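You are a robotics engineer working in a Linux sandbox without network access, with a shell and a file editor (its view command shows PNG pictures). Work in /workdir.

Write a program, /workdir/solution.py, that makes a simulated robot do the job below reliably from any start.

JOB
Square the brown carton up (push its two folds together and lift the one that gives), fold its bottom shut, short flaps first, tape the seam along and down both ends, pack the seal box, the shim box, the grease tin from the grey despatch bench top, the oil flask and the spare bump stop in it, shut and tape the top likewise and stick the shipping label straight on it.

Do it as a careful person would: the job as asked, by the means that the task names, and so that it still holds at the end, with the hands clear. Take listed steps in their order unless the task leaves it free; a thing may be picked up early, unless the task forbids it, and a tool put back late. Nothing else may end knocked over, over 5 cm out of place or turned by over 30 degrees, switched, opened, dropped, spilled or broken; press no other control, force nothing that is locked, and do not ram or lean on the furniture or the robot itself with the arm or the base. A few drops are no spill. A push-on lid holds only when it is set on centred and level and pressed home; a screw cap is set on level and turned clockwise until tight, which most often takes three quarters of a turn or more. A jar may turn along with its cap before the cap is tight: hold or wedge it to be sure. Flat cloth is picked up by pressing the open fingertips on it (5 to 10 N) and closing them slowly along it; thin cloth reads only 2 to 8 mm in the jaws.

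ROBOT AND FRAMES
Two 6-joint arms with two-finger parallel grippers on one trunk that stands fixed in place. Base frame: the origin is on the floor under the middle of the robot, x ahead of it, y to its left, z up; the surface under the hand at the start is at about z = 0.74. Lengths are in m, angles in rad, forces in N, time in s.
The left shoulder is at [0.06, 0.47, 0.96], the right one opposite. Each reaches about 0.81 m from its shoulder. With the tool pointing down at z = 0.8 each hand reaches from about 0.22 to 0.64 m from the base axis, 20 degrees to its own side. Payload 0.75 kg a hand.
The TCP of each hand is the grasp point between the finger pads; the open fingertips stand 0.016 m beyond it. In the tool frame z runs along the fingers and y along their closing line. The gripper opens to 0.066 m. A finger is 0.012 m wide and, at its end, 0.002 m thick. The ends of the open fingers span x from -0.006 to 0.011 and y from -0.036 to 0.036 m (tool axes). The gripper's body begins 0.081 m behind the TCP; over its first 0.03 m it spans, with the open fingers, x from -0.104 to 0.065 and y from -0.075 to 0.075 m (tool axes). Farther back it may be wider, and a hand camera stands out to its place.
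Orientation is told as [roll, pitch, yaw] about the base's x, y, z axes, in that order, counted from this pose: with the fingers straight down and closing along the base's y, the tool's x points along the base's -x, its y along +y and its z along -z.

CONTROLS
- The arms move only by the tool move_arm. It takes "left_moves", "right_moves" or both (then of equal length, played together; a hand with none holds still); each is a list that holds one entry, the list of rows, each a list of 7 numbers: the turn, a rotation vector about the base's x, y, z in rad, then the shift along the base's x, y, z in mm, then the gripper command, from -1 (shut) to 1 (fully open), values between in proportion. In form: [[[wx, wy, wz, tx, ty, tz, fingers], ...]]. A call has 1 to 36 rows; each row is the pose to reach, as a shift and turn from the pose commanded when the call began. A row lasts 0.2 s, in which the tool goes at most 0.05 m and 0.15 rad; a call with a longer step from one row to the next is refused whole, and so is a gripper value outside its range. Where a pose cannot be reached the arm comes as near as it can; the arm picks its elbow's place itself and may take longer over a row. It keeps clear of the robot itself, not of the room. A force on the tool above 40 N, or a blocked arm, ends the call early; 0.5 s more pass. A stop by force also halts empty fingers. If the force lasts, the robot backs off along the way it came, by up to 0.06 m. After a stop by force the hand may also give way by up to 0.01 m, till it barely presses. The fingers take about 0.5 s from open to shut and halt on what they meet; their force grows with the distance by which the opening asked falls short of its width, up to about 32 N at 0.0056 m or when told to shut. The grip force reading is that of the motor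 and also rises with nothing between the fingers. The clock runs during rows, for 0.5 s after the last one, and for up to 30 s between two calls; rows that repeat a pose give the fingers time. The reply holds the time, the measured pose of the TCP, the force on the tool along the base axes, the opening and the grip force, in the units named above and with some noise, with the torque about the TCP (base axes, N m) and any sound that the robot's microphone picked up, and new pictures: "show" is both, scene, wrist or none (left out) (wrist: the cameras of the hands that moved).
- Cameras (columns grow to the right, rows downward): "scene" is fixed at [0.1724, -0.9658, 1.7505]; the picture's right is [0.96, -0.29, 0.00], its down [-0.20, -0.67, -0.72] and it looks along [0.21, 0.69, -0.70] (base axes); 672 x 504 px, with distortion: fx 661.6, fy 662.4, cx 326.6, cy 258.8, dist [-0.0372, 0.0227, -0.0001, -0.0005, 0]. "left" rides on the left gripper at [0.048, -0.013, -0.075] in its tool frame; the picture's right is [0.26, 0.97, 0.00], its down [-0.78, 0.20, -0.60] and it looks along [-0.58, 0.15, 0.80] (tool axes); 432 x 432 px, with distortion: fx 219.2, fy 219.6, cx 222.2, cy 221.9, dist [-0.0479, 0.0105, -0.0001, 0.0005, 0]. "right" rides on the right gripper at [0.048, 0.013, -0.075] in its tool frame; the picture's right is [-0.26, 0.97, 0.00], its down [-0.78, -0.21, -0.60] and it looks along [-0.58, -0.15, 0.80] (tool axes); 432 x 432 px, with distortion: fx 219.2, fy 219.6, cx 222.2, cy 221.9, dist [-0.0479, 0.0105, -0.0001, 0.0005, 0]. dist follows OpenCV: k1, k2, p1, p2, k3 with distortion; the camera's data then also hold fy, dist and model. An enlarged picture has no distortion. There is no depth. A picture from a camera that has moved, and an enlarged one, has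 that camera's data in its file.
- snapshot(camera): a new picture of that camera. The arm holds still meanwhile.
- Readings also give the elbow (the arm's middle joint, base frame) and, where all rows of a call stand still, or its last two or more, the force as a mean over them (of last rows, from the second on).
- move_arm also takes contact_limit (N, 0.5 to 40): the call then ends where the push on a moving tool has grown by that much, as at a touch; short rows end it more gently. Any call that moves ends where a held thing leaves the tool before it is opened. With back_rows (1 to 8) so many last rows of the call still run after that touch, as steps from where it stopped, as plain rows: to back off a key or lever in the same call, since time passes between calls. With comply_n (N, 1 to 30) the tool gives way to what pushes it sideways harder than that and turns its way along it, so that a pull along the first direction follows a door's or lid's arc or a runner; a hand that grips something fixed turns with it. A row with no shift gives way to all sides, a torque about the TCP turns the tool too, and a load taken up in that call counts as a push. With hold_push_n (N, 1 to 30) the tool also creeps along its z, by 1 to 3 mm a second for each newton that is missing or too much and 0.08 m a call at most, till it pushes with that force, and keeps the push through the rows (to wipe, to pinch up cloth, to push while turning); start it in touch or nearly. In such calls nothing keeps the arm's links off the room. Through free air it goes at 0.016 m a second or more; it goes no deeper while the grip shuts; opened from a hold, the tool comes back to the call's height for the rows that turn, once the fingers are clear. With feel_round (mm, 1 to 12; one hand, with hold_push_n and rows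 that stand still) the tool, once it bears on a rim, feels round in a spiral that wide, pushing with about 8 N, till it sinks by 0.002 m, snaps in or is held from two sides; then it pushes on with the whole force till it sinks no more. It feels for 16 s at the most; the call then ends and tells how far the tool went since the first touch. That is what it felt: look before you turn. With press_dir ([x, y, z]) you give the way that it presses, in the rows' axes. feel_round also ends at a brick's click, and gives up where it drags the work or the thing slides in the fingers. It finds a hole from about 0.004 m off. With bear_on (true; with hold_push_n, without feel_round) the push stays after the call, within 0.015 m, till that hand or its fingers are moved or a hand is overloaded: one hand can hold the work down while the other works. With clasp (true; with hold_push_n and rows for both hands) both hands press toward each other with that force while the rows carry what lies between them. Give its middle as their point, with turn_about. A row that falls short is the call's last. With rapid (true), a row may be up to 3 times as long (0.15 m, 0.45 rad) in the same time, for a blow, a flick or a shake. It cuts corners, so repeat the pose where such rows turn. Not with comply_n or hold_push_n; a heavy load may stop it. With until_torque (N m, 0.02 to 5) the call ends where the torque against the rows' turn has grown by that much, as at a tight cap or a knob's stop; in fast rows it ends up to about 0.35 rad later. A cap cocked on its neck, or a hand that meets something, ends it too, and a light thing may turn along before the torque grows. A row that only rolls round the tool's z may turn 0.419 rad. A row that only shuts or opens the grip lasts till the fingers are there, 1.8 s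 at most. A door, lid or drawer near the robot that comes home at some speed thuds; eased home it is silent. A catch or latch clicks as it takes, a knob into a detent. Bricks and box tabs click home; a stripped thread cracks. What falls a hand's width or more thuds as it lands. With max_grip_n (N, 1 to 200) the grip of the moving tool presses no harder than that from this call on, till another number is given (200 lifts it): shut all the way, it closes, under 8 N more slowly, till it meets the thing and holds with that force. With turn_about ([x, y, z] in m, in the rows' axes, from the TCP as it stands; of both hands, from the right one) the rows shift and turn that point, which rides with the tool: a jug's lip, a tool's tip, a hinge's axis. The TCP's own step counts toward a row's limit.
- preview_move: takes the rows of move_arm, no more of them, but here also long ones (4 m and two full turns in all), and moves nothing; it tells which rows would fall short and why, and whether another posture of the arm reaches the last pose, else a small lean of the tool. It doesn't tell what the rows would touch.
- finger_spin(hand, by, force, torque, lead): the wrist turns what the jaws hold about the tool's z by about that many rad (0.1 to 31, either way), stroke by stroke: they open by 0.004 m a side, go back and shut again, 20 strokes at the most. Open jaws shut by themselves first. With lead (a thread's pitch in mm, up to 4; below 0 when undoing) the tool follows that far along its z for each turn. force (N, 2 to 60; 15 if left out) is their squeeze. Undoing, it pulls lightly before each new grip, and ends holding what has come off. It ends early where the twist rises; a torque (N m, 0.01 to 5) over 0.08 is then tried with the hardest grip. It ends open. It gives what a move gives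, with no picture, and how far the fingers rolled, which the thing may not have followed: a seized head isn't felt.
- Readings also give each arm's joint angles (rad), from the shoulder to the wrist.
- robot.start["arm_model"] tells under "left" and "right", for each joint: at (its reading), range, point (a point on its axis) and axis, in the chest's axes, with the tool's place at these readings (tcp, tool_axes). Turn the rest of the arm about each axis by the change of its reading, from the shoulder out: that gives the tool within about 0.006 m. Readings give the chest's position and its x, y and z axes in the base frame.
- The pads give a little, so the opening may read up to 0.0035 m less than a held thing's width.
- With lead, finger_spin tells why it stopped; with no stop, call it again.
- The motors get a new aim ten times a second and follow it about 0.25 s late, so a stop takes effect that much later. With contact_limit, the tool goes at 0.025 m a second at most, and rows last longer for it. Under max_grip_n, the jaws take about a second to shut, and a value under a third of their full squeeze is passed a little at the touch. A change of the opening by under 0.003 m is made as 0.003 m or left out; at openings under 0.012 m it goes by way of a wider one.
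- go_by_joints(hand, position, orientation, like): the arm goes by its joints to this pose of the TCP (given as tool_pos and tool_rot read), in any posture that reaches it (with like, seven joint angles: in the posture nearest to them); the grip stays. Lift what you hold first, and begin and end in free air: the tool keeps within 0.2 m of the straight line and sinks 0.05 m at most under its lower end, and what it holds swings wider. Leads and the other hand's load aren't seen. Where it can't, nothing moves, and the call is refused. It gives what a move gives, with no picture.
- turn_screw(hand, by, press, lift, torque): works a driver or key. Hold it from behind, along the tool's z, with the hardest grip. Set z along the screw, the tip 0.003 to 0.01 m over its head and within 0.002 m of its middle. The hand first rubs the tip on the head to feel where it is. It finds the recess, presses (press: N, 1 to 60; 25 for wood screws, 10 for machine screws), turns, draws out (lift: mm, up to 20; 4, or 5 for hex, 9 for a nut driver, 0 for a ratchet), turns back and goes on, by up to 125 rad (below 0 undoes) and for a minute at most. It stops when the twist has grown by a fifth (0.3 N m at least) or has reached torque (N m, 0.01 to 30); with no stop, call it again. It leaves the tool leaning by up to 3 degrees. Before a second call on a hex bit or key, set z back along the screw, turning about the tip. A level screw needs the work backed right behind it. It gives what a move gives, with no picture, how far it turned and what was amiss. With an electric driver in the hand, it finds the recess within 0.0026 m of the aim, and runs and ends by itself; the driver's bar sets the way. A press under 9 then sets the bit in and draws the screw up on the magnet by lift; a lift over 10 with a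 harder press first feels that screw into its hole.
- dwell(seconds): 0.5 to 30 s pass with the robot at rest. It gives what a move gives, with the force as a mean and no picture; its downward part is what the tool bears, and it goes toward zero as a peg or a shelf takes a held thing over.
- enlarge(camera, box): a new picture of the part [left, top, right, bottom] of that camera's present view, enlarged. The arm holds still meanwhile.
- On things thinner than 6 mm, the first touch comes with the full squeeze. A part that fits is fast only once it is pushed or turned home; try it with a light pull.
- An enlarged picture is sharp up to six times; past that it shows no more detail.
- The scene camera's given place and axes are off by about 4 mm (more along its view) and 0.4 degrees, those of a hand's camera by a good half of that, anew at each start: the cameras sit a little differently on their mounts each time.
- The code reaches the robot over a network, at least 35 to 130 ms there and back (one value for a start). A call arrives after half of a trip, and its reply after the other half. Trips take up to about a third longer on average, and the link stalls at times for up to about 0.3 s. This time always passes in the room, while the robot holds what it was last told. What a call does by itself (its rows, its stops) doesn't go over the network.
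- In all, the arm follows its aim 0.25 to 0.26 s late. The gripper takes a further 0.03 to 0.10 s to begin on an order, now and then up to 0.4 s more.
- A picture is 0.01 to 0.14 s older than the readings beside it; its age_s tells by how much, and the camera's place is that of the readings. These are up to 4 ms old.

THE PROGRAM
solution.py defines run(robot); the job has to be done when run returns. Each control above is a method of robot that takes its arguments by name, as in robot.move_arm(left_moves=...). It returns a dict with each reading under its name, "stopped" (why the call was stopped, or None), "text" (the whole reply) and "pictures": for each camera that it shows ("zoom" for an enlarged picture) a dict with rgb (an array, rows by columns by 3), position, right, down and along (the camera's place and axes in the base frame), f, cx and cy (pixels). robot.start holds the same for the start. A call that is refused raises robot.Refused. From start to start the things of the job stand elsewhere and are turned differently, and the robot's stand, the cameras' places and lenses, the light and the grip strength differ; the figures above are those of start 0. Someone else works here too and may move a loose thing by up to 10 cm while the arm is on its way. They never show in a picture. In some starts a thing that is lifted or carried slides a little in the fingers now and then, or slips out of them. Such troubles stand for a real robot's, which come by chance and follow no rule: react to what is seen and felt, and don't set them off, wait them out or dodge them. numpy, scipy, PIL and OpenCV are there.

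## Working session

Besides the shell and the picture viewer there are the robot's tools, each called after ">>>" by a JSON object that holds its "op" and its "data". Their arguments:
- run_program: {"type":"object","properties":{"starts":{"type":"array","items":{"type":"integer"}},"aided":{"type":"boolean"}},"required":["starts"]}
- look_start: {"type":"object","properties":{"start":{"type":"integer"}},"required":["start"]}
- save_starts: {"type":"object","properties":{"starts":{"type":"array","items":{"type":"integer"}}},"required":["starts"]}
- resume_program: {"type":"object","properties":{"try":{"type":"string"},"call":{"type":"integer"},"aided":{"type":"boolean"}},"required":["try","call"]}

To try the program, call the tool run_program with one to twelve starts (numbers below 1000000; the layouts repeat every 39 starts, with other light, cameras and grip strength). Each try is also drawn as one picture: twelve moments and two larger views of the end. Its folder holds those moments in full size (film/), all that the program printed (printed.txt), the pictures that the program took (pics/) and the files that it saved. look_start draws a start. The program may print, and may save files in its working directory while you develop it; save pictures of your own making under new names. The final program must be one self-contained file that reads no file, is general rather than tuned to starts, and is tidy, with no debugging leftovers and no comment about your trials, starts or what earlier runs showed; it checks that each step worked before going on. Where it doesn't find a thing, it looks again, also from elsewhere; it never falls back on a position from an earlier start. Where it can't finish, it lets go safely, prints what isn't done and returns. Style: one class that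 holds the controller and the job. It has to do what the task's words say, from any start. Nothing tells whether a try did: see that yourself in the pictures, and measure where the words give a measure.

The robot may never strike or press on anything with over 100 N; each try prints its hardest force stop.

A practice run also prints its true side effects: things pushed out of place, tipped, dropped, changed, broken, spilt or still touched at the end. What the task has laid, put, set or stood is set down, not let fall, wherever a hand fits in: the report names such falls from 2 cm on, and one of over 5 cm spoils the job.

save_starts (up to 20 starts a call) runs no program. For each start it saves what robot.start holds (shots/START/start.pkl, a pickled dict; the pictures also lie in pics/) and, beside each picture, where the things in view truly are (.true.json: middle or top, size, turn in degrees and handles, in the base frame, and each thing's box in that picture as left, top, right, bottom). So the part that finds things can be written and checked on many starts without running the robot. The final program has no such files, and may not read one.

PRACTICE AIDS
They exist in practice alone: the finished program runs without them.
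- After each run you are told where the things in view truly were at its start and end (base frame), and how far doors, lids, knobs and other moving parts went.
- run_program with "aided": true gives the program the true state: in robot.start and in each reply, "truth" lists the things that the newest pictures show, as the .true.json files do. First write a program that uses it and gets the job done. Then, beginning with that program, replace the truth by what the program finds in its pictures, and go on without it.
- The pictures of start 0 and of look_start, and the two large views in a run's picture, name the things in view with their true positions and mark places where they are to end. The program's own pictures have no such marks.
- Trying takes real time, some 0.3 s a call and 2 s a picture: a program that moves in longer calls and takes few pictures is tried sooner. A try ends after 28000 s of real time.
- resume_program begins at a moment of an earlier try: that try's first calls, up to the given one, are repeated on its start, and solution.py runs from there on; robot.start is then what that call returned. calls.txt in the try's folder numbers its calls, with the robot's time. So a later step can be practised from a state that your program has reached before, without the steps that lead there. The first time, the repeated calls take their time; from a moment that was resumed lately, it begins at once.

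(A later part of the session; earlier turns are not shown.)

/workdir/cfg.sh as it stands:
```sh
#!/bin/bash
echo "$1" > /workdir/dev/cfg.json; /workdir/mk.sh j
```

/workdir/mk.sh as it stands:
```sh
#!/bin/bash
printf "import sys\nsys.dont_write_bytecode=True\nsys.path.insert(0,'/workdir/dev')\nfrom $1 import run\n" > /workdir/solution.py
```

```bash
cd /workdir; cat src/e_bench.py src/h_job.py
```

```text
    # ------------------------------------------------------------ the bench and the places for the work

    def survey(self):
        """Finds the carton, the bench's edges, the leaflet's board and everything else."""
        views = self.overview()
        self.calibrate(views)
        maps, grid, _ = self.above(views, ["card", "grey", "light"], TABLE, (0.12, -0.6), (0.85, 0.6), 0.004)
        top, step = np.maximum(maps["card"], maps["grey"]), [1, 1, 1, -1, -1, -1]
        self.near_edge = grid[np.convolve(top[:70, 25:200].mean(axis=1), step, "valid").argmax() + 3, 0, 0]
        self.left_edge = grid[0, np.convolve(top[50:120, 190:].mean(axis=0), step, "valid").argmin() + 193, 1]
        foot = match({name: maps[name][90:, :225] for name in maps}, grid[90:, :225], BOARD, np.arange(-15, 16, 2) * DEG)[1]
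        self.blocks["board"] = board(foot, 0.215)
        for name in THINGS:
            if self.find_near(name, views, pose([0.45, -0.6 if name == "tape gun" else 0.1, TABLE]), 0.35) is None:
                self.spot(name, views)
        del self.blocks["unseen"]

    def misfit(self, needs, names):
        """How much room the work lacks: at the arms' limits, and between these blocks and the arms or the carton."""
        middles, radii, margin = needs
        lacks = [0.02 - margin / 7]
        for name in names:
            gaps = block_gap(self.blocks[name], middles) - radii
            lacks += [0.02 - gaps[radii > 0].min(), 0.7 * (0.022 - gaps[radii == 0].min())]
        return np.linalg.norm(np.maximum(lacks, 0))

    def best_place(self, places, work):
        """The first of the places where the work has room and is within reach, else the one that comes nearest to it."""
        best = np.inf, None
        for place in places:
            misfit = self.misfit(work(place), ("label", "tape gun", "board", "stand"))
            if misfit < best[0] - 0.001:
                best = misfit, place
            if misfit < 0.001:
                break
        return best[1]

    def suits(self, work, place, planned, slack):
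        """Whether a place near the planned one is about as good for the work."""
        names = set(self.blocks) - {"bench", "carton"}
        near = np.abs(difference(place, planned) * [1, 1, 0, 0, 0, 0.2]).max() < 0.025 + 2 * slack
        return near and self.misfit(work(place), names) < self.misfit(work(planned), names) + slack

    def places_near(self, x, y, degrees, height, turns):
        """Frames on the bench about a wanted one, nearest first."""
        steps = product((0, 0.02, 0.04, -0.02, -0.04), np.arange(-0.18, 0.07, 0.02), turns)
        steps = sorted(steps, key=lambda step: np.linalg.norm(np.array(step) * [1.3, 1, 0.003]))
        return [standing(x + dx, y + dy, (degrees + turn) * DEG, height) for dx, dy, turn in steps if x + dx > self.near_edge + 0.085]

    def plan(self):
        """Chooses the places for squaring, taping and packing, and notes what part of the bench they take."""
        edge = self.near_edge
        self.fold_place = self.best_place(self.places_near(max(0.36, edge + 0.11), 0.04, -90, 0, (0, 8, -8, 16, -16)), squaring)
        self.work_place = self.best_place(self.places_near(max(0.35, edge + 0.12), -0.1, -38, ON_END, (0, 8, -8, 16, -16, 24)), taping)
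        self.pack_place = self.best_place(self.places_near(max(0.35, edge + 0.13), -0.05, -75, ON_END, (0, 6, -8, -16)), packing)
        points = [carton_points(lying(fold, 0.03), 0.03) for fold in self.drag_way(self.fold_place)]
        points += [carton_points(frame) for frame in standing_up(lying(self.fold_place, np.pi / 2), self.pack_place)]
        points += [carton_points(blend(self.pack_place, self.work_place, share)) for share in (0.3, 0.6)]
        poses = [("left", on_blank("left", [self.fold_place], 0.045)[0])]
        needs = squaring(self.fold_place), taping(self.work_place), packing(self.pack_place), sweep(poses, points)
        middles, radii = (np.concatenate([need[k] for need in needs]) for k in (0, 1))
        low = middles[:, 2] - radii < TABLE + 0.05
        self.taken = middles[low, :2], np.maximum(radii[low], 0.005)

    def spare_room(self, name, place):
        """How far an item at this place is from the part of the bench that the work takes."""
        middles, radii = self.taken
        frame, half = thing_block(name, place)
        return (block_gap((frame, half), np.c_[middles, np.full(len(radii), frame[2, 3])]) - radii).min()

    # ------------------------------------------------------------ items

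    def merit(self, hand, frame, blocks):
        """How well a hand can get to a pose among blocks: its least gap or joint margin, in m, up to 12 mm."""
        joints, margin = self.posture(hand, frame)
        if margin < 0.05:
            return -1
        middles, radii = arm_balls(hand, joints_for(hand, frame)[0])
        gap = min((block_gap(block, middles) - radii).min() for block in blocks)
        over = min(self.posture(hand, way, joints)[1] for way in (frame @ pose(-0.04 * Z), leaned(hand, shifted(frame, 0.06 * Z))))
        return min(gap, (margin - 0.05) / 24, over / 5, 0.012) if over > 0 else -1

    def around(self, name, **instead):
        """The blocks round a thing; the hands' fingertips may come down to the bench and to flat card."""
        blocks = {**self.blocks, **instead}
        return [(shifted(frame, -0.01 * Z), half) if other == "bench" or other == "carton" and min(half) < 0.01 else (frame, half)
                for other, (frame, half) in blocks.items() if other != name]

    def grasps(self, name, hand, place, leans, blocks):
        """Usable tool poses round an item at this place, the most fitting first."""
        length, width, height, _ = THINGS[name]
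        middle = np.array([-0.008 * (name == "oil flask"), 0, height / 2])
        home = bearing(place[:3, 3] - shoulder(hand)) - bearing(place[:, 0])
        turns = home + np.arange(0, 360, 20) * DEG if length == width else np.array([0, np.pi])
        found = []
        for lean, tilt, turn in product(leans, (0, 12, -12) if length != width else [0], turns):
            grasp = pose(middle, rot(Z * turn) @ hand_axes(lean, tilt)) @ pose(-FINGERTIP)
            merit = self.merit(hand, place @ grasp, blocks)
            if merit > -0.002:
                found.append((merit - 2e-4 * (abs(lean - leans[0]) + abs(tilt)) - 1e-3 * abs(wrap(turn - home)), grasp))
        return [grasp for _, grasp in sorted(found, key=lambda entry: -entry[0])]

    def packing_grasps(self, name, place, offsets=(0, 10, -10, 20, -20)):
        """Grasps by which an item can be set level into the carton when that stands ready for packing."""
        blocks = self.around(name, carton=carton_block(self.pack_place, np.pi / 2, np.r_[OPEN, SHUT]))
        return self.grasps(name, "left", place, SLOTS[name][1] + np.array(offsets), blocks)

    def unmoved(self, name, hand):
        """Whether the hand's camera shows a thing about where it was; if not, it is looked for."""
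        place = self.places[name]
        if self.find_near(name, [self.picture(hand)], place, 0.02, 10, 0.38) is None:
            self.spot(name)
            return False
        return np.abs(difference(place, self.places[name]) * [1, 1, 0, 0, 0, 0.07]).max() < 0.009

    def pick(self, name, hand, choose, force):
        """Grips a thing by the grasp that choose gives for its place, with looks on the way down."""
        for _ in range(5):
            grasp = choose(self.places[name])
            self.travel(grip={hand: 1}, **{hand: leaned(hand, self.places[name] @ grasp @ pose(-0.09 * Z))})
            if self.unmoved(name, hand):
                self.move(free=[hand], **{hand: self.places[name] @ grasp @ pose(-0.04 * Z)})
                self.settle(hand)
                if self.unmoved(name, hand):
                    break
        else:
            raise Trouble(f"the {name} is not where it was seen")
        self.move(speed=0.05, **{hand: [self.places[name] @ grasp @ pose(-back * Z) for back in (0.035, 0)]})
        if self.offset(hand)[2] > 0.008:
            raise Trouble(f"a finger came down on the {name}")
        self.move(grip={hand: -1}, rest=7, options={"max_grip_n": force})
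        self.held[hand] = name, inverse(self.tool(hand)) @ self.places[name]
        del self.blocks[name]

    def holds(self, hand):
        """Whether the jaws stand at the width of what they should hold."""
        name = self.held[hand][0]
        return -0.011 < self.opening(hand) - (0.022 if name == "tape gun" else 2 * THINGS[name][1]) < 0.005

    def take_item(self, name, hand, choose):
        """Picks an item up, after a look at how it sits between the fingers."""
        self.pick(name, hand, choose, 10)
        meant = self.held[hand][1]
        place = self.find_near(name, [self.picture(hand)], self.places[name], 0.02, 20, 0.42)
        self.blocks.pop(name, None)
        if place is not None:
            self.held[hand] = name, inverse(self.tool(hand)) @ place
        if not self.holds(hand) or np.linalg.norm((self.held[hand][1] - meant)[:3, 3]) > 0.015:
            self.release(hand)
            raise Trouble(f"the {name} was not gripped properly")
        self.move(speed=0.1, free=[hand], **{hand: self.raised(hand, 0.07)})

    def release(self, hand, gap=0.008):
        """Opens the jaws a little, and notes where the thing now stands."""
        name, frame = self.held.pop(hand)
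        place = self.tool(hand) @ frame
        self.places[name] = standing(*place[:2, 3], bearing(place[:, 0]), 0)
        self.blocks[name] = thing_block(name, self.places[name])
        self.move(grip={hand: min(1.0, (self.opening(hand) + gap + 0.002) / 0.033 - 1)}, rest=3)

    def set_down(self, hand, place):
        """Sets what the hand holds down on the bench."""
        name, frame = self.held[hand]
        target = shifted(place @ inverse(frame), 0.001 * Z)
        self.travel(**{hand: leaned(hand, shifted(target, 0.07 * Z))})
        self.move(free=[hand], **{hand: shifted(target, 0.02 * Z)})
        self.move(speed=0.02, **{hand: target})
        if not self.holds(hand):
            raise Trouble(f"the {name} slipped out")
        self.release(hand, 0.016)
        self.move(free=[hand], speed=0.1, **{hand: [self.back_off(hand, 0.04), leaned(hand, shifted(self.back_off(hand, 0.04), 0.05 * Z))]})

    def ready(self, name, place):
        return self.spare_room(name, place) > 0.015 and len(self.packing_grasps(name, place)) > 0

    def parking(self, name, hand, grasp, final=True):
        """A free place for an item held by this grasp: out of the work's way if final, else just nearer to the left arm."""
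        size, blocks = THINGS[name][0], self.around(name)
        spots = level_grid((max(self.near_edge, 0.2) + size + 0.01, -0.2), (0.66, self.left_edge - size - 0.005), 0.02, TABLE).reshape(-1, 3)
        others = [block for other, block in self.blocks.items() if other not in (name, "bench")]
        free = np.min([block_gap(block, spots + 0.01 * Z) for block in others], axis=0) - size
        away = (np.linalg.norm(spots[:, None, :2] - self.taken[0], axis=2) - self.taken[1]).min(axis=1) - size
        far = np.linalg.norm((spots - shoulder("left"))[:, :2], axis=1)
        now = np.linalg.norm((self.places[name][:3, 3] - shoulder("left"))[:2])
        usable = (free > 0.012) & (away > 0.005 if final else far < now - 0.06)
        worth = np.minimum(free, 0.035) + final * np.minimum(away, 0.04) - (0.1 if final else 1) * np.abs(far - 0.35)
        for k in sorted(np.nonzero(usable)[0], key=lambda k: -worth[k])[:60]:
            home = bearing(spots[k] - shoulder(hand)) - bearing(-grasp[:, 0])
            for turn in (0, 0.7, -0.7, 1.5, -1.5, 2.3, -2.3):
                place = standing(*spots[k, :2], home + turn, 0)
                if self.merit(hand, place @ grasp, blocks) > 0.006 and (not final or self.ready(name, place)):
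                    return place
        return None

    def park(self, name):
        """Moves an item out of the work's way, or at least towards the left arm."""
        self.spot(name)
        if self.ready(name, self.places[name]):
            return
        lean = SLOTS[name][1]
        for final, (hand, leans) in product((True, False), (("left", [max(lean, 0), 10, 25, 40, 50, -20]), ("right", [45, 30, 15, 0]))):
            for grasp in self.grasps(name, hand, self.places[name], leans, self.around(name))[:4]:
                place = self.parking(name, hand, grasp, final)
                if place is not None:
                    self.withdraw(OTHER[hand])
                    self.take_item(name, hand, lambda seen: self.checked(name, hand, seen, grasp))
                    return self.set_down(hand, place)
        self.draw_out(name)

    def draw_out(self, name):
        """Draws an item that is hemmed in or too far off a little way over the bench, by a fingertip on its top."""
        place, balls = self.places[name], np.array(thing_balls(name))
        others = [block for other, block in self.blocks.items() if other not in (name, "bench")]

        def worth(step):
            middles = apply(place, balls[:, :3]) + np.array([0.2, 0.5, 1])[:, None, None] * step
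            gaps = np.min([block_gap(block, middles) - balls[:, 3] for block in others], axis=(0, 2))
            inside = min(middles[-1, :, 0].min() - self.near_edge, self.left_edge - middles[-1, :, 1].max()) - 0.035
            return np.minimum(gaps, 0.03).sum() + 10 * min(inside, 0) - 0.2 * np.linalg.norm(middles[-1].mean(axis=0) - shoulder("left"))

        step = max((0.05 * heading(angle) for angle in np.arange(0, 360, 15) * DEG), key=worth)
        top = apply(place, (THINGS[name][2] + 0.001) * Z)
        for hand, dip, aside in product(SIDE, (80, 65, 50), (0, 0.6, -0.6)):
            touch = tip_pose(top, slope(heading(bearing(top - shoulder(hand)) + aside), dip * DEG), -Z)
            if min(self.merit(hand, frame, self.around(name)) for frame in (touch, shifted(touch, step))) > 0:
                self.withdraw(OTHER[hand])
                self.press_along(grip=-1, **{hand: [touch, shifted(touch, step)]})
                self.places[name] = shifted(place, step)
                self.spot(name)
                return
        raise Trouble(f"there is no way to move the {name} aside")

    def checked(self, name, hand, place, grasp):
        if self.merit(hand, place @ grasp, self.around(name)) < -0.006:
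            raise Trouble(f"the {name} cannot be gripped as planned")
        return grasp

    def clear_bench(self):
        """Moves aside the items that are in the work's way or that could not be packed from where they are."""
        for _ in range(4):
            names = [name for name in SLOTS if not self.ready(name, self.places[name])]
            for name in sorted(names, key=lambda name: -self.places[name][1, 3]):
                with suppress(Trouble):
                    self.attempt(self.park, name, tries=1)
        for name in SLOTS:
            if self.spare_room(name, self.places[name]) < 0:
                raise Trouble(f"the {name} is still in the way")

    # ------------------------------------------------------------ packing and labelling

    def pack(self, name):
        """Sets an item down at its place in the carton."""

        def choose(place):
            for grasp in self.packing_grasps(name, place):
                return grasp
            raise Trouble(f"the {name} cannot be gripped for packing")

        if self.packed(name):
            print(f"The {name} slipped out of the fingers into the carton.")
            return
        self.spot(name)
        for _ in range(3):
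            if not self.packing_grasps(name, self.places[name]):
                self.park(name)
        self.take_item(name, "left", choose)
        way = into_slot(self.carton, name, self.held["left"][1])
        over = leaned("left", way[0])
        self.travel(left=over)
        for end in (2, 4, 6):
            self.move(speed=0.06, left=way[max(end - 2, 1):end])
            if self.offset("left")[2] > 0.013:
                self.move(speed=0.08, free=["left"], left=way[end - 2:0:-1] + [over])
                self.locate(["left"], 0.02, 0.1)
                raise Trouble("the hand came down on a flap")
        self.move(speed=0.025, left=way[6:])
        if not self.holds("left"):
            raise Trouble(f"the {name} slipped out")
        self.release("left")
        self.move(speed=0.08, free=["left"], left=[shifted(way[-1], 0.12 * Z), over])
        self.locate(["left"], 0.02, 0.05)
        if not self.packed(name):
            raise Trouble(f"the {name} is not in the carton")
        del self.blocks[name]

    def packed(self, name):
        return (np.abs(apply(inverse(self.carton), self.places[name][:3, 3])[:2]) < [LENGTH / 2, WIDTH / 2]).all()

    def take_label(self):
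        """Peels the label off its feeder; gives the hand's swing, chosen so that the arm reaches both feeder and carton."""
        self.withdraw("right")
        label = self.spot("label")
        swing = max(range(-40, 41, 5), key=lambda swing: min(room("left", peeling(label, swing)), room("left", laying(self.carton, swing)), 0.25)
                    - 0.002 * abs(swing))
        self.travel(grip={"left": -0.3}, left=peeling(label, swing)[0])
        self.settle("left")
        way = peeling(label, swing)
        self.move(speed=0.05, free=["left"], left=way[1])
        self.settle("left")
        self.move(grip={"left": -1}, rest=5, options={"max_grip_n": 200})
        self.move(speed=0.04, left=way[2:])
        self.move(free=["left"], left=self.raised("left", 0.12))
        if self.find_near("label", [self.picture("scene")], label, 0.01, 10) is not None:
            raise Trouble("the label did not come off its feeder")
        return swing

    def dab(self, x, y):
        """Presses the right fingertips on a spot of the label."""
        self.move(speed=0.06, free=["right"], right=[self.raised("right", 0.025), dabbing(self.carton, x, y, 0.012)])
        self.move(speed=0.025, right=dabbing(self.carton, x, y, -0.008))

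    def stick_label(self, swing):
        """Lays the label lengthwise on the carton's top and presses it on."""
        way = laying(self.carton, swing)
        self.travel(left=way[0])
        self.move(free=["left"], left=way[1])
        self.settle("left")
        self.move(speed=0.04, left=way[2:6])
        self.travel(grip={"right": -1}, right=dabbing(self.carton, 0.04, 0, 0.03))
        self.dab(0.035, 0)
        self.move(grip={"left": -0.7}, rest=3)
        self.move(speed=0.03, left=way[6])
        self.move(free=["left"], left=way[7])
        for x, y in product((0.04, 0.012, -0.016, -0.044), (0, 0.024, -0.024)):
            self.dab(x, y)
        self.move(free=["right"], right=self.raised("right", 0.08))

    def label_turn(self):
        """By how many degrees the label on the carton's top is askew, or None if it is not there."""
        middle, views = apply(self.carton, [0, LABEL_Y, ON_END]), self.views_of(self.carton[:3, 3], SIDE)
        maps, grid, _ = self.above(views, ["light"], middle[2], middle[:2] - 0.13, middle[:2] + 0.13, 0.0015)
        score, frame = match(maps, grid, THINGS["label"][3][:2], bearing(self.carton[:, 0]) + np.arange(-44, 45, 2) * DEG)
        return (bearing(frame[:, 0]) - bearing(self.carton[:, 0])) / DEG if score > 0.5 else None

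    def label(self):
        self.stick_label(self.take_label())
        self.locate(corner=0.02, flaps=0.01)
        turn = self.label_turn()
        if turn is None:
            raise Trouble("the label is not on the carton")
        if abs(turn) > 6:
            print(f"The label is {abs(turn):.0f} degrees askew.")

    # ------------------------------------------------------------ the job

    def let_go(self):
        """Gets both hands free and empty."""
        for hand in SIDE:
            if hand in self.held and not self.holds(hand):
                self.release(hand, 0.066)
            if hand not in self.held and 0.0015 < self.opening(hand) < 0.008 and self.grip[hand] < -0.9:
                self.move(grip={hand: 0}, rest=3)
        for hand in SIDE:
            start = self.goal[hand] if hand in self.held else self.back_off(hand, 0.015)
            with suppress(Trouble):
                self.move(speed=0.06, free=[hand], **{hand: [start, leaned(hand, shifted(start, 0.06 * Z))]})
        for hand, (name, _) in list(self.held.items()):
            if name == "tape gun":
                self.return_gun()
            else:
                self.set_down(hand, self.places[name])

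    def recover(self):
        """Lets go after a step went wrong, and looks how the carton now stands."""
        self.let_go()
        if "carton" in self.blocks:
            self.locate(corner=0.2, flaps=0.3)
        self.upset = False

    def attempt(self, step, *arguments, tries=4):
        """Does a step, and begins it anew if it goes wrong."""
        for count in range(1, tries + 1):
            try:
                if self.upset:
                    self.recover()
                return step(*arguments)
            except Trouble as trouble:
                self.note_trouble(trouble)
                if count == tries:
                    raise

    def note_trouble(self, trouble):
        print("Trouble:", trouble)
        self.upset = True

    def prepare(self):
        self.survey()
        self.plan()

    def steps(self):
        return [("survey", self.prepare), ("clear", self.clear_bench), ("square", self.square), ("stand", self.stand_up),
                ("short1", self.fold_short_flaps), ("bottom", self.seal), ("turn", self.turn_over),
                *[(name.split()[0], self.pack, name) for name in SLOTS],
                ("short2", self.fold_short_flaps), ("top", self.seal), ("label", self.label)]
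```

```bash
cd /workdir; cat src/d_look.py; ./cfg.sh '{"fatal":5,"rolls":2}'
```

```text
    # ------------------------------------------------------------ looking

    def picture(self, camera, box=None):
        """A view through a camera, with the parts that the arms hide marked as not known."""
        if camera in SIDE:
            self.call("dwell", seconds=0.5)
        if box is None:
            reply = self.call("snapshot", camera=camera)
        else:
            reply = self.call("enlarge", camera=camera, box=[int(edge) for edge in box])
        picture = next(iter(reply["pictures"].values()))
        lens, rgb = straighten(picture)
        view = dict(lens=lens, camera=camera, mount=camera_pose(picture))
        if camera in SIDE:
            view.update(joints=self.joints(camera), mount=inverse(self.reading(camera)) @ view["mount"])
        eye, hidden = self.eye(view), np.zeros(rgb.shape[:2], np.uint8)
        grey = bench_colour(view, eye, rgb)
        self.grey[camera] = self.grey[camera] if grey is None else grey
        view.update(colour_maps(rgb / self.grey[camera]))
        for hand in SIDE:
            if hand == camera:
                for side in (-1, 1):
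                    finger = (FINGER_HULL + self.opening(hand) / 2 * Y) * [1, side, 1]
                    fill_hull(hidden, project(view, inverse(self.tool(hand)) @ eye, finger))
                continue
            for middle, radius in zip(*arm_balls(hand, self.joints(hand), self.opening(hand))):
                depth = (middle - eye[:3, 3]) @ eye[:3, 2]
                if depth > 0.02:
                    size = (radius + 0.015) / depth * view["lens"][0, 0]
                    cv2.circle(hidden, np.clip(project(view, eye, middle), -9000, 9000).astype(int).tolist(), int(size), 1, -1)
        hidden &= (view["value"] < 0.7) & (view["tape"] < 0.5)
        view["known"] = 1 - cv2.dilate(hidden, np.ones((5, 5))).astype(np.float32)
        return view

    def eye(self, view, errors=None):
        """Where the view's camera truly was."""
        camera = view["camera"]
        errors = (errors or self.errors)[camera]
        mount = nudged(view["mount"], errors[12:])
        return true_pose(camera, errors, view["joints"]) @ mount if camera in SIDE else mount

    def above(self, views, names, height, low, high, step):
        return from_above(views, [self.eye(view) for view in views], names, height, low, high, step)

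    def facing(self, hand, place, target, roll=0.0):
        """Tool pose with the hand's camera at place and target in the part of its picture that the fingers leave free."""
        mount = self.mount[hand]
        sight = axes(mount[:3, :3] @ [0, -0.4, 1], X)
        home = unit((shoulder(hand) - place) * [1, 1, 0])
        turn = axes(np.asarray(target) - place, rot(Z * roll) @ home - 0.3 * Z) @ sight.T
        return pose(place - turn @ mount[:3, 3], turn)

    def viewpoints(self, hand, target, places, rolls=(0, 0.6, -0.6, 1.2, -1.2), other=None):
        """Those poses for a look at target from these places that the arm can take in free air."""
        other = self.aim[OTHER[hand]] if other is None else joints_for(OTHER[hand], other)[0]
        for place in places:
            for roll in rolls:
                frame = self.facing(hand, np.array(place, float), target, roll)
                joints, margin = joints_for(hand, frame)
                if margin > 0.12 and self.clearance(hand, joints, other) > 0.035:
                    yield frame

    def look(self, hand, target, places):
        """A view of target from the first of these places that the hand can get to, as a list."""
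        for frame in self.viewpoints(hand, target, places):
            self.travel(grip={hand: 1}, **{hand: frame})
            return [self.picture(hand)]
        return []

    def withdraw(self, *hands):
        """Takes hands up and to their own sides."""
        self.travel(**{hand: pose([0.26, 0.36 * SIDE[hand] - 0.12, 1.06], TOOL_DOWN) for hand in hands})

    def overview(self):
        """Views that together show the whole bench."""
        views = []
        for hand, targets in (("right", [(0.42, -0.6), (0.48, -0.22)]), ("left", [(0.36, -0.04), (0.55, 0.2), (0.32, 0.28)])):
            for x, y in targets:
                places = [(x - back, y + SIDE[hand] * 0.04, z) for back in (0.06, 0.1, 0.15) for z in (1.14, 1.2)]
                views += self.look(hand, [x, y, TABLE], places)
            self.withdraw(hand)
        return views + [self.picture("scene")]

    def views_of(self, target, hands, turn=0.0):
        """Views of target by these hands, each from its own side, and by the scene camera."""
        frames = {}
        for hand in hands:
            way = bearing(shoulder(hand) - target) + SIDE[hand] * turn
            places = [target + out * heading(way + aside) + up * Z
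                      for out, up in ((0.25, 0.29), (0.29, 0.26), (0.19, 0.35)) for aside in (0, 0.4, -0.4)]
            for frame in islice(self.viewpoints(hand, target, places, other=frames.get(OTHER[hand])), 1):
                frames[hand] = frame
        if frames:
            self.travel(grip=dict.fromkeys(frames, 1), **frames)
        return [self.picture(camera) for camera in [*frames, "scene"]]

    def calibrate(self, views):
        """Finds the flat carton and, from views of it in many postures, how the arms and cameras truly stand."""
        views = list(views)
        maps, grid, _ = self.above(views, ["card"], TABLE + 0.007, (0.05, -0.75), (0.8, 0.25), 0.005)
        score, fold = match(maps, grid, BLANK, np.arange(-170, -9, 4) * DEG)
        if score < 0.4:
            raise Trouble("the flat carton was not found")
        middle, fold = fold[:3, 3], fold @ pose([-(LENGTH + WIDTH) / 2, 0, -0.007])
        chance = np.random.default_rng(0)
        for hand in ("right", "left"):
            places = middle + chance.uniform([-0.28, -0.3, 0.22], [0.06, 0.36, 0.42], (150, 3))
            frames = list(self.viewpoints(hand, middle, places, (-1.3, -0.6, 0, 0.6, 1.3)))
            postures = np.array([joints_for(hand, frame)[0] for frame in frames]) * [2, 2, 2, 1, 1, 0.7]
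            nearest, chosen = np.linalg.norm(postures - postures.mean(axis=0), axis=1), []
            for _ in range(7):
                chosen.append(nearest.argmax())
                nearest = np.minimum(nearest, np.linalg.norm(postures - postures[chosen[-1]], axis=1))
            for k in sorted(chosen, key=lambda k: postures[k, 5]):
                self.travel(**{hand: frames[k]})
                views.append(self.picture(hand))
            self.withdraw(hand)

        seen = {hand: np.r_[np.zeros(12), camera_shift([view for view in views if view["camera"] == hand]), 0, 0, 0] for hand in SIDE}

        def errors(x):
            return {"left": seen["left"] + x[4:22], "right": seen["right"] + x[22:40], "scene": np.r_[np.zeros(12), x[40:]]}

        def scene(x):
            corner = 2 * DEG + x[3]
            return carton_panels(lying(slid(fold, x), corner), corner), [self.eye(view, errors(x)) for view in views]

        arm = [0.012] * 3 + [0.05] * 3 + [0.007] * 3 + [0.01] * 3 + [0.0005] * 3 + [0.005] * 3
        spread = [0.05, 0.05, 0.2, 0.004] + arm + arm + [0.005] * 3 + [0.007] * 3
        x, share = fit_outline(views, scene, spread, (0.06, 0.04, 0.02, 0.01, 0.005, 0.003, 0.002))
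        if share < 0.5:
            raise Trouble("the cameras' views of the flat carton do not agree")
        self.errors = errors(x)
        self.goal = {hand: self.tool(hand) for hand in SIDE}
        self.note_carton(lying(slid(fold, x), 2 * DEG), 2 * DEG, np.zeros(8))

    def note_carton(self, frame, corner, flaps):
        self.carton, self.corner, self.flaps = grounded(frame, corner, flaps), corner, np.array(flaps)
        self.blocks["carton"], self.postures = carton_block(self.carton, corner, flaps), [self.carton]

    def locate(self, hands=SIDE, corner=0.1, flaps=0.05):
        """Looks where the carton is and how it is folded. Corner and flaps tell how unsure these angles are.

        If it is not as expected, it is looked at from other sides, and other places and ways of being folded are tried.
        """

        def fit(frame, upper, spread):
            def state(x):
                angles = self.corner + x[3], np.r_[np.minimum(upper + x[4:], 92 * DEG), self.flaps[4:]]
                return grounded(slid(frame, x), *angles), *angles

            x, score = fit_shape(views, [self.eye(view) for view in views], lambda x: carton_panels(*state(x)), ("card", "tape"), spread)
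            return score, state(x)

        guesses = [(frame, self.flaps[:4], np.r_[0.03, 0.03, 0.15, corner, np.broadcast_to(flaps, 4)]) for frame in self.postures]
        for turn, least in ((0, 0.8), (0.6, 0.77), (-0.5, 0.72)):
            views = self.views_of(self.carton[:3, 3], hands, turn)
            score, found = max((fit(*guess) for guess in guesses), key=lambda result: result[0])
            if score > least:
                self.note_carton(*found)
                return score
            wide = np.r_[0.05, 0.05, 0.3, 0.05 + corner, [0.2, 0.1] * 2]
            guesses = guesses[:len(self.postures)] + [(found[0], found[2][:4], wide)]
            guesses += [(slid(frame, [0, 0, angle]), self.flaps[:4], wide) for frame in self.postures for angle in (-0.7, 0, 0.7)]
            if found[0][2, 2] > 0.5:
                guesses += [(found[0], SHUT * shut, wide) for shut in ([0, 0, 0, 0], [0, 1, 0, 1], [1, 1, 1, 1])]
        raise Trouble("the carton was not found in a shape that it can have")

    def find_near(self, name, views, place, within=0.13, degrees=180, least=0.52):
        """Finds a thing near a place and heading, first roughly and then closely, and notes where it is."""
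        length, width, height, pattern = THINGS[name]
        degrees = min(degrees, 60) if name == "label" else degrees
        for size, step, turns in ((length + 0.02 + within, 0.003, np.arange(-degrees, degrees + 1, 10)), (length + 0.02, 0.0012, np.arange(-10, 11))):
            maps, grid, _ = self.above(views, {part[0] for part in pattern}, TABLE + height, place[:2, 3] - size, place[:2, 3] + size, step)
            score, place = match(maps, grid, pattern, [0] if length == width else bearing(place[:, 0]) + turns * DEG)
        if score < least:
            return None
        self.places[name] = shifted(place, -height * Z)
        self.blocks[name] = thing_block(name, self.places[name])
        return self.places[name]

    def spot(self, name, views=None):
        """Looks for a thing from close by and from the side where it was last, else at its likeliest place on the bench."""
        for again in (False, True):
            if again or name not in self.places:
                middle = pose([0.45, -0.55 if name == "tape gun" else 0, TABLE])
                if self.find_near(name, self.overview() if again or not views else views, middle, 0.45, least=0.25) is None:
                    continue
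            target = apply(self.places[name], THINGS[name][2] * Z)
            hand = min(SIDE, key=lambda hand: np.linalg.norm(target - shoulder(hand)) - 0.03 * SIDE[hand])
            way = bearing(shoulder(hand) - target)
            for aside, nearest, height in ((0, 0.04, 0.25), (1.2, 0.13, 0.3), (-1.2, 0.13, 0.3)):
                places = [target + (nearest + out) * heading(way + aside) + height * Z for out in (0, 0.04, 0.08, 0.13, 0.18, -0.09)]
                if self.find_near(name, self.look(hand, target, places), self.places[name]) is not None:
                    return self.places[name]
        raise Trouble(f"the {name} was not found")
```

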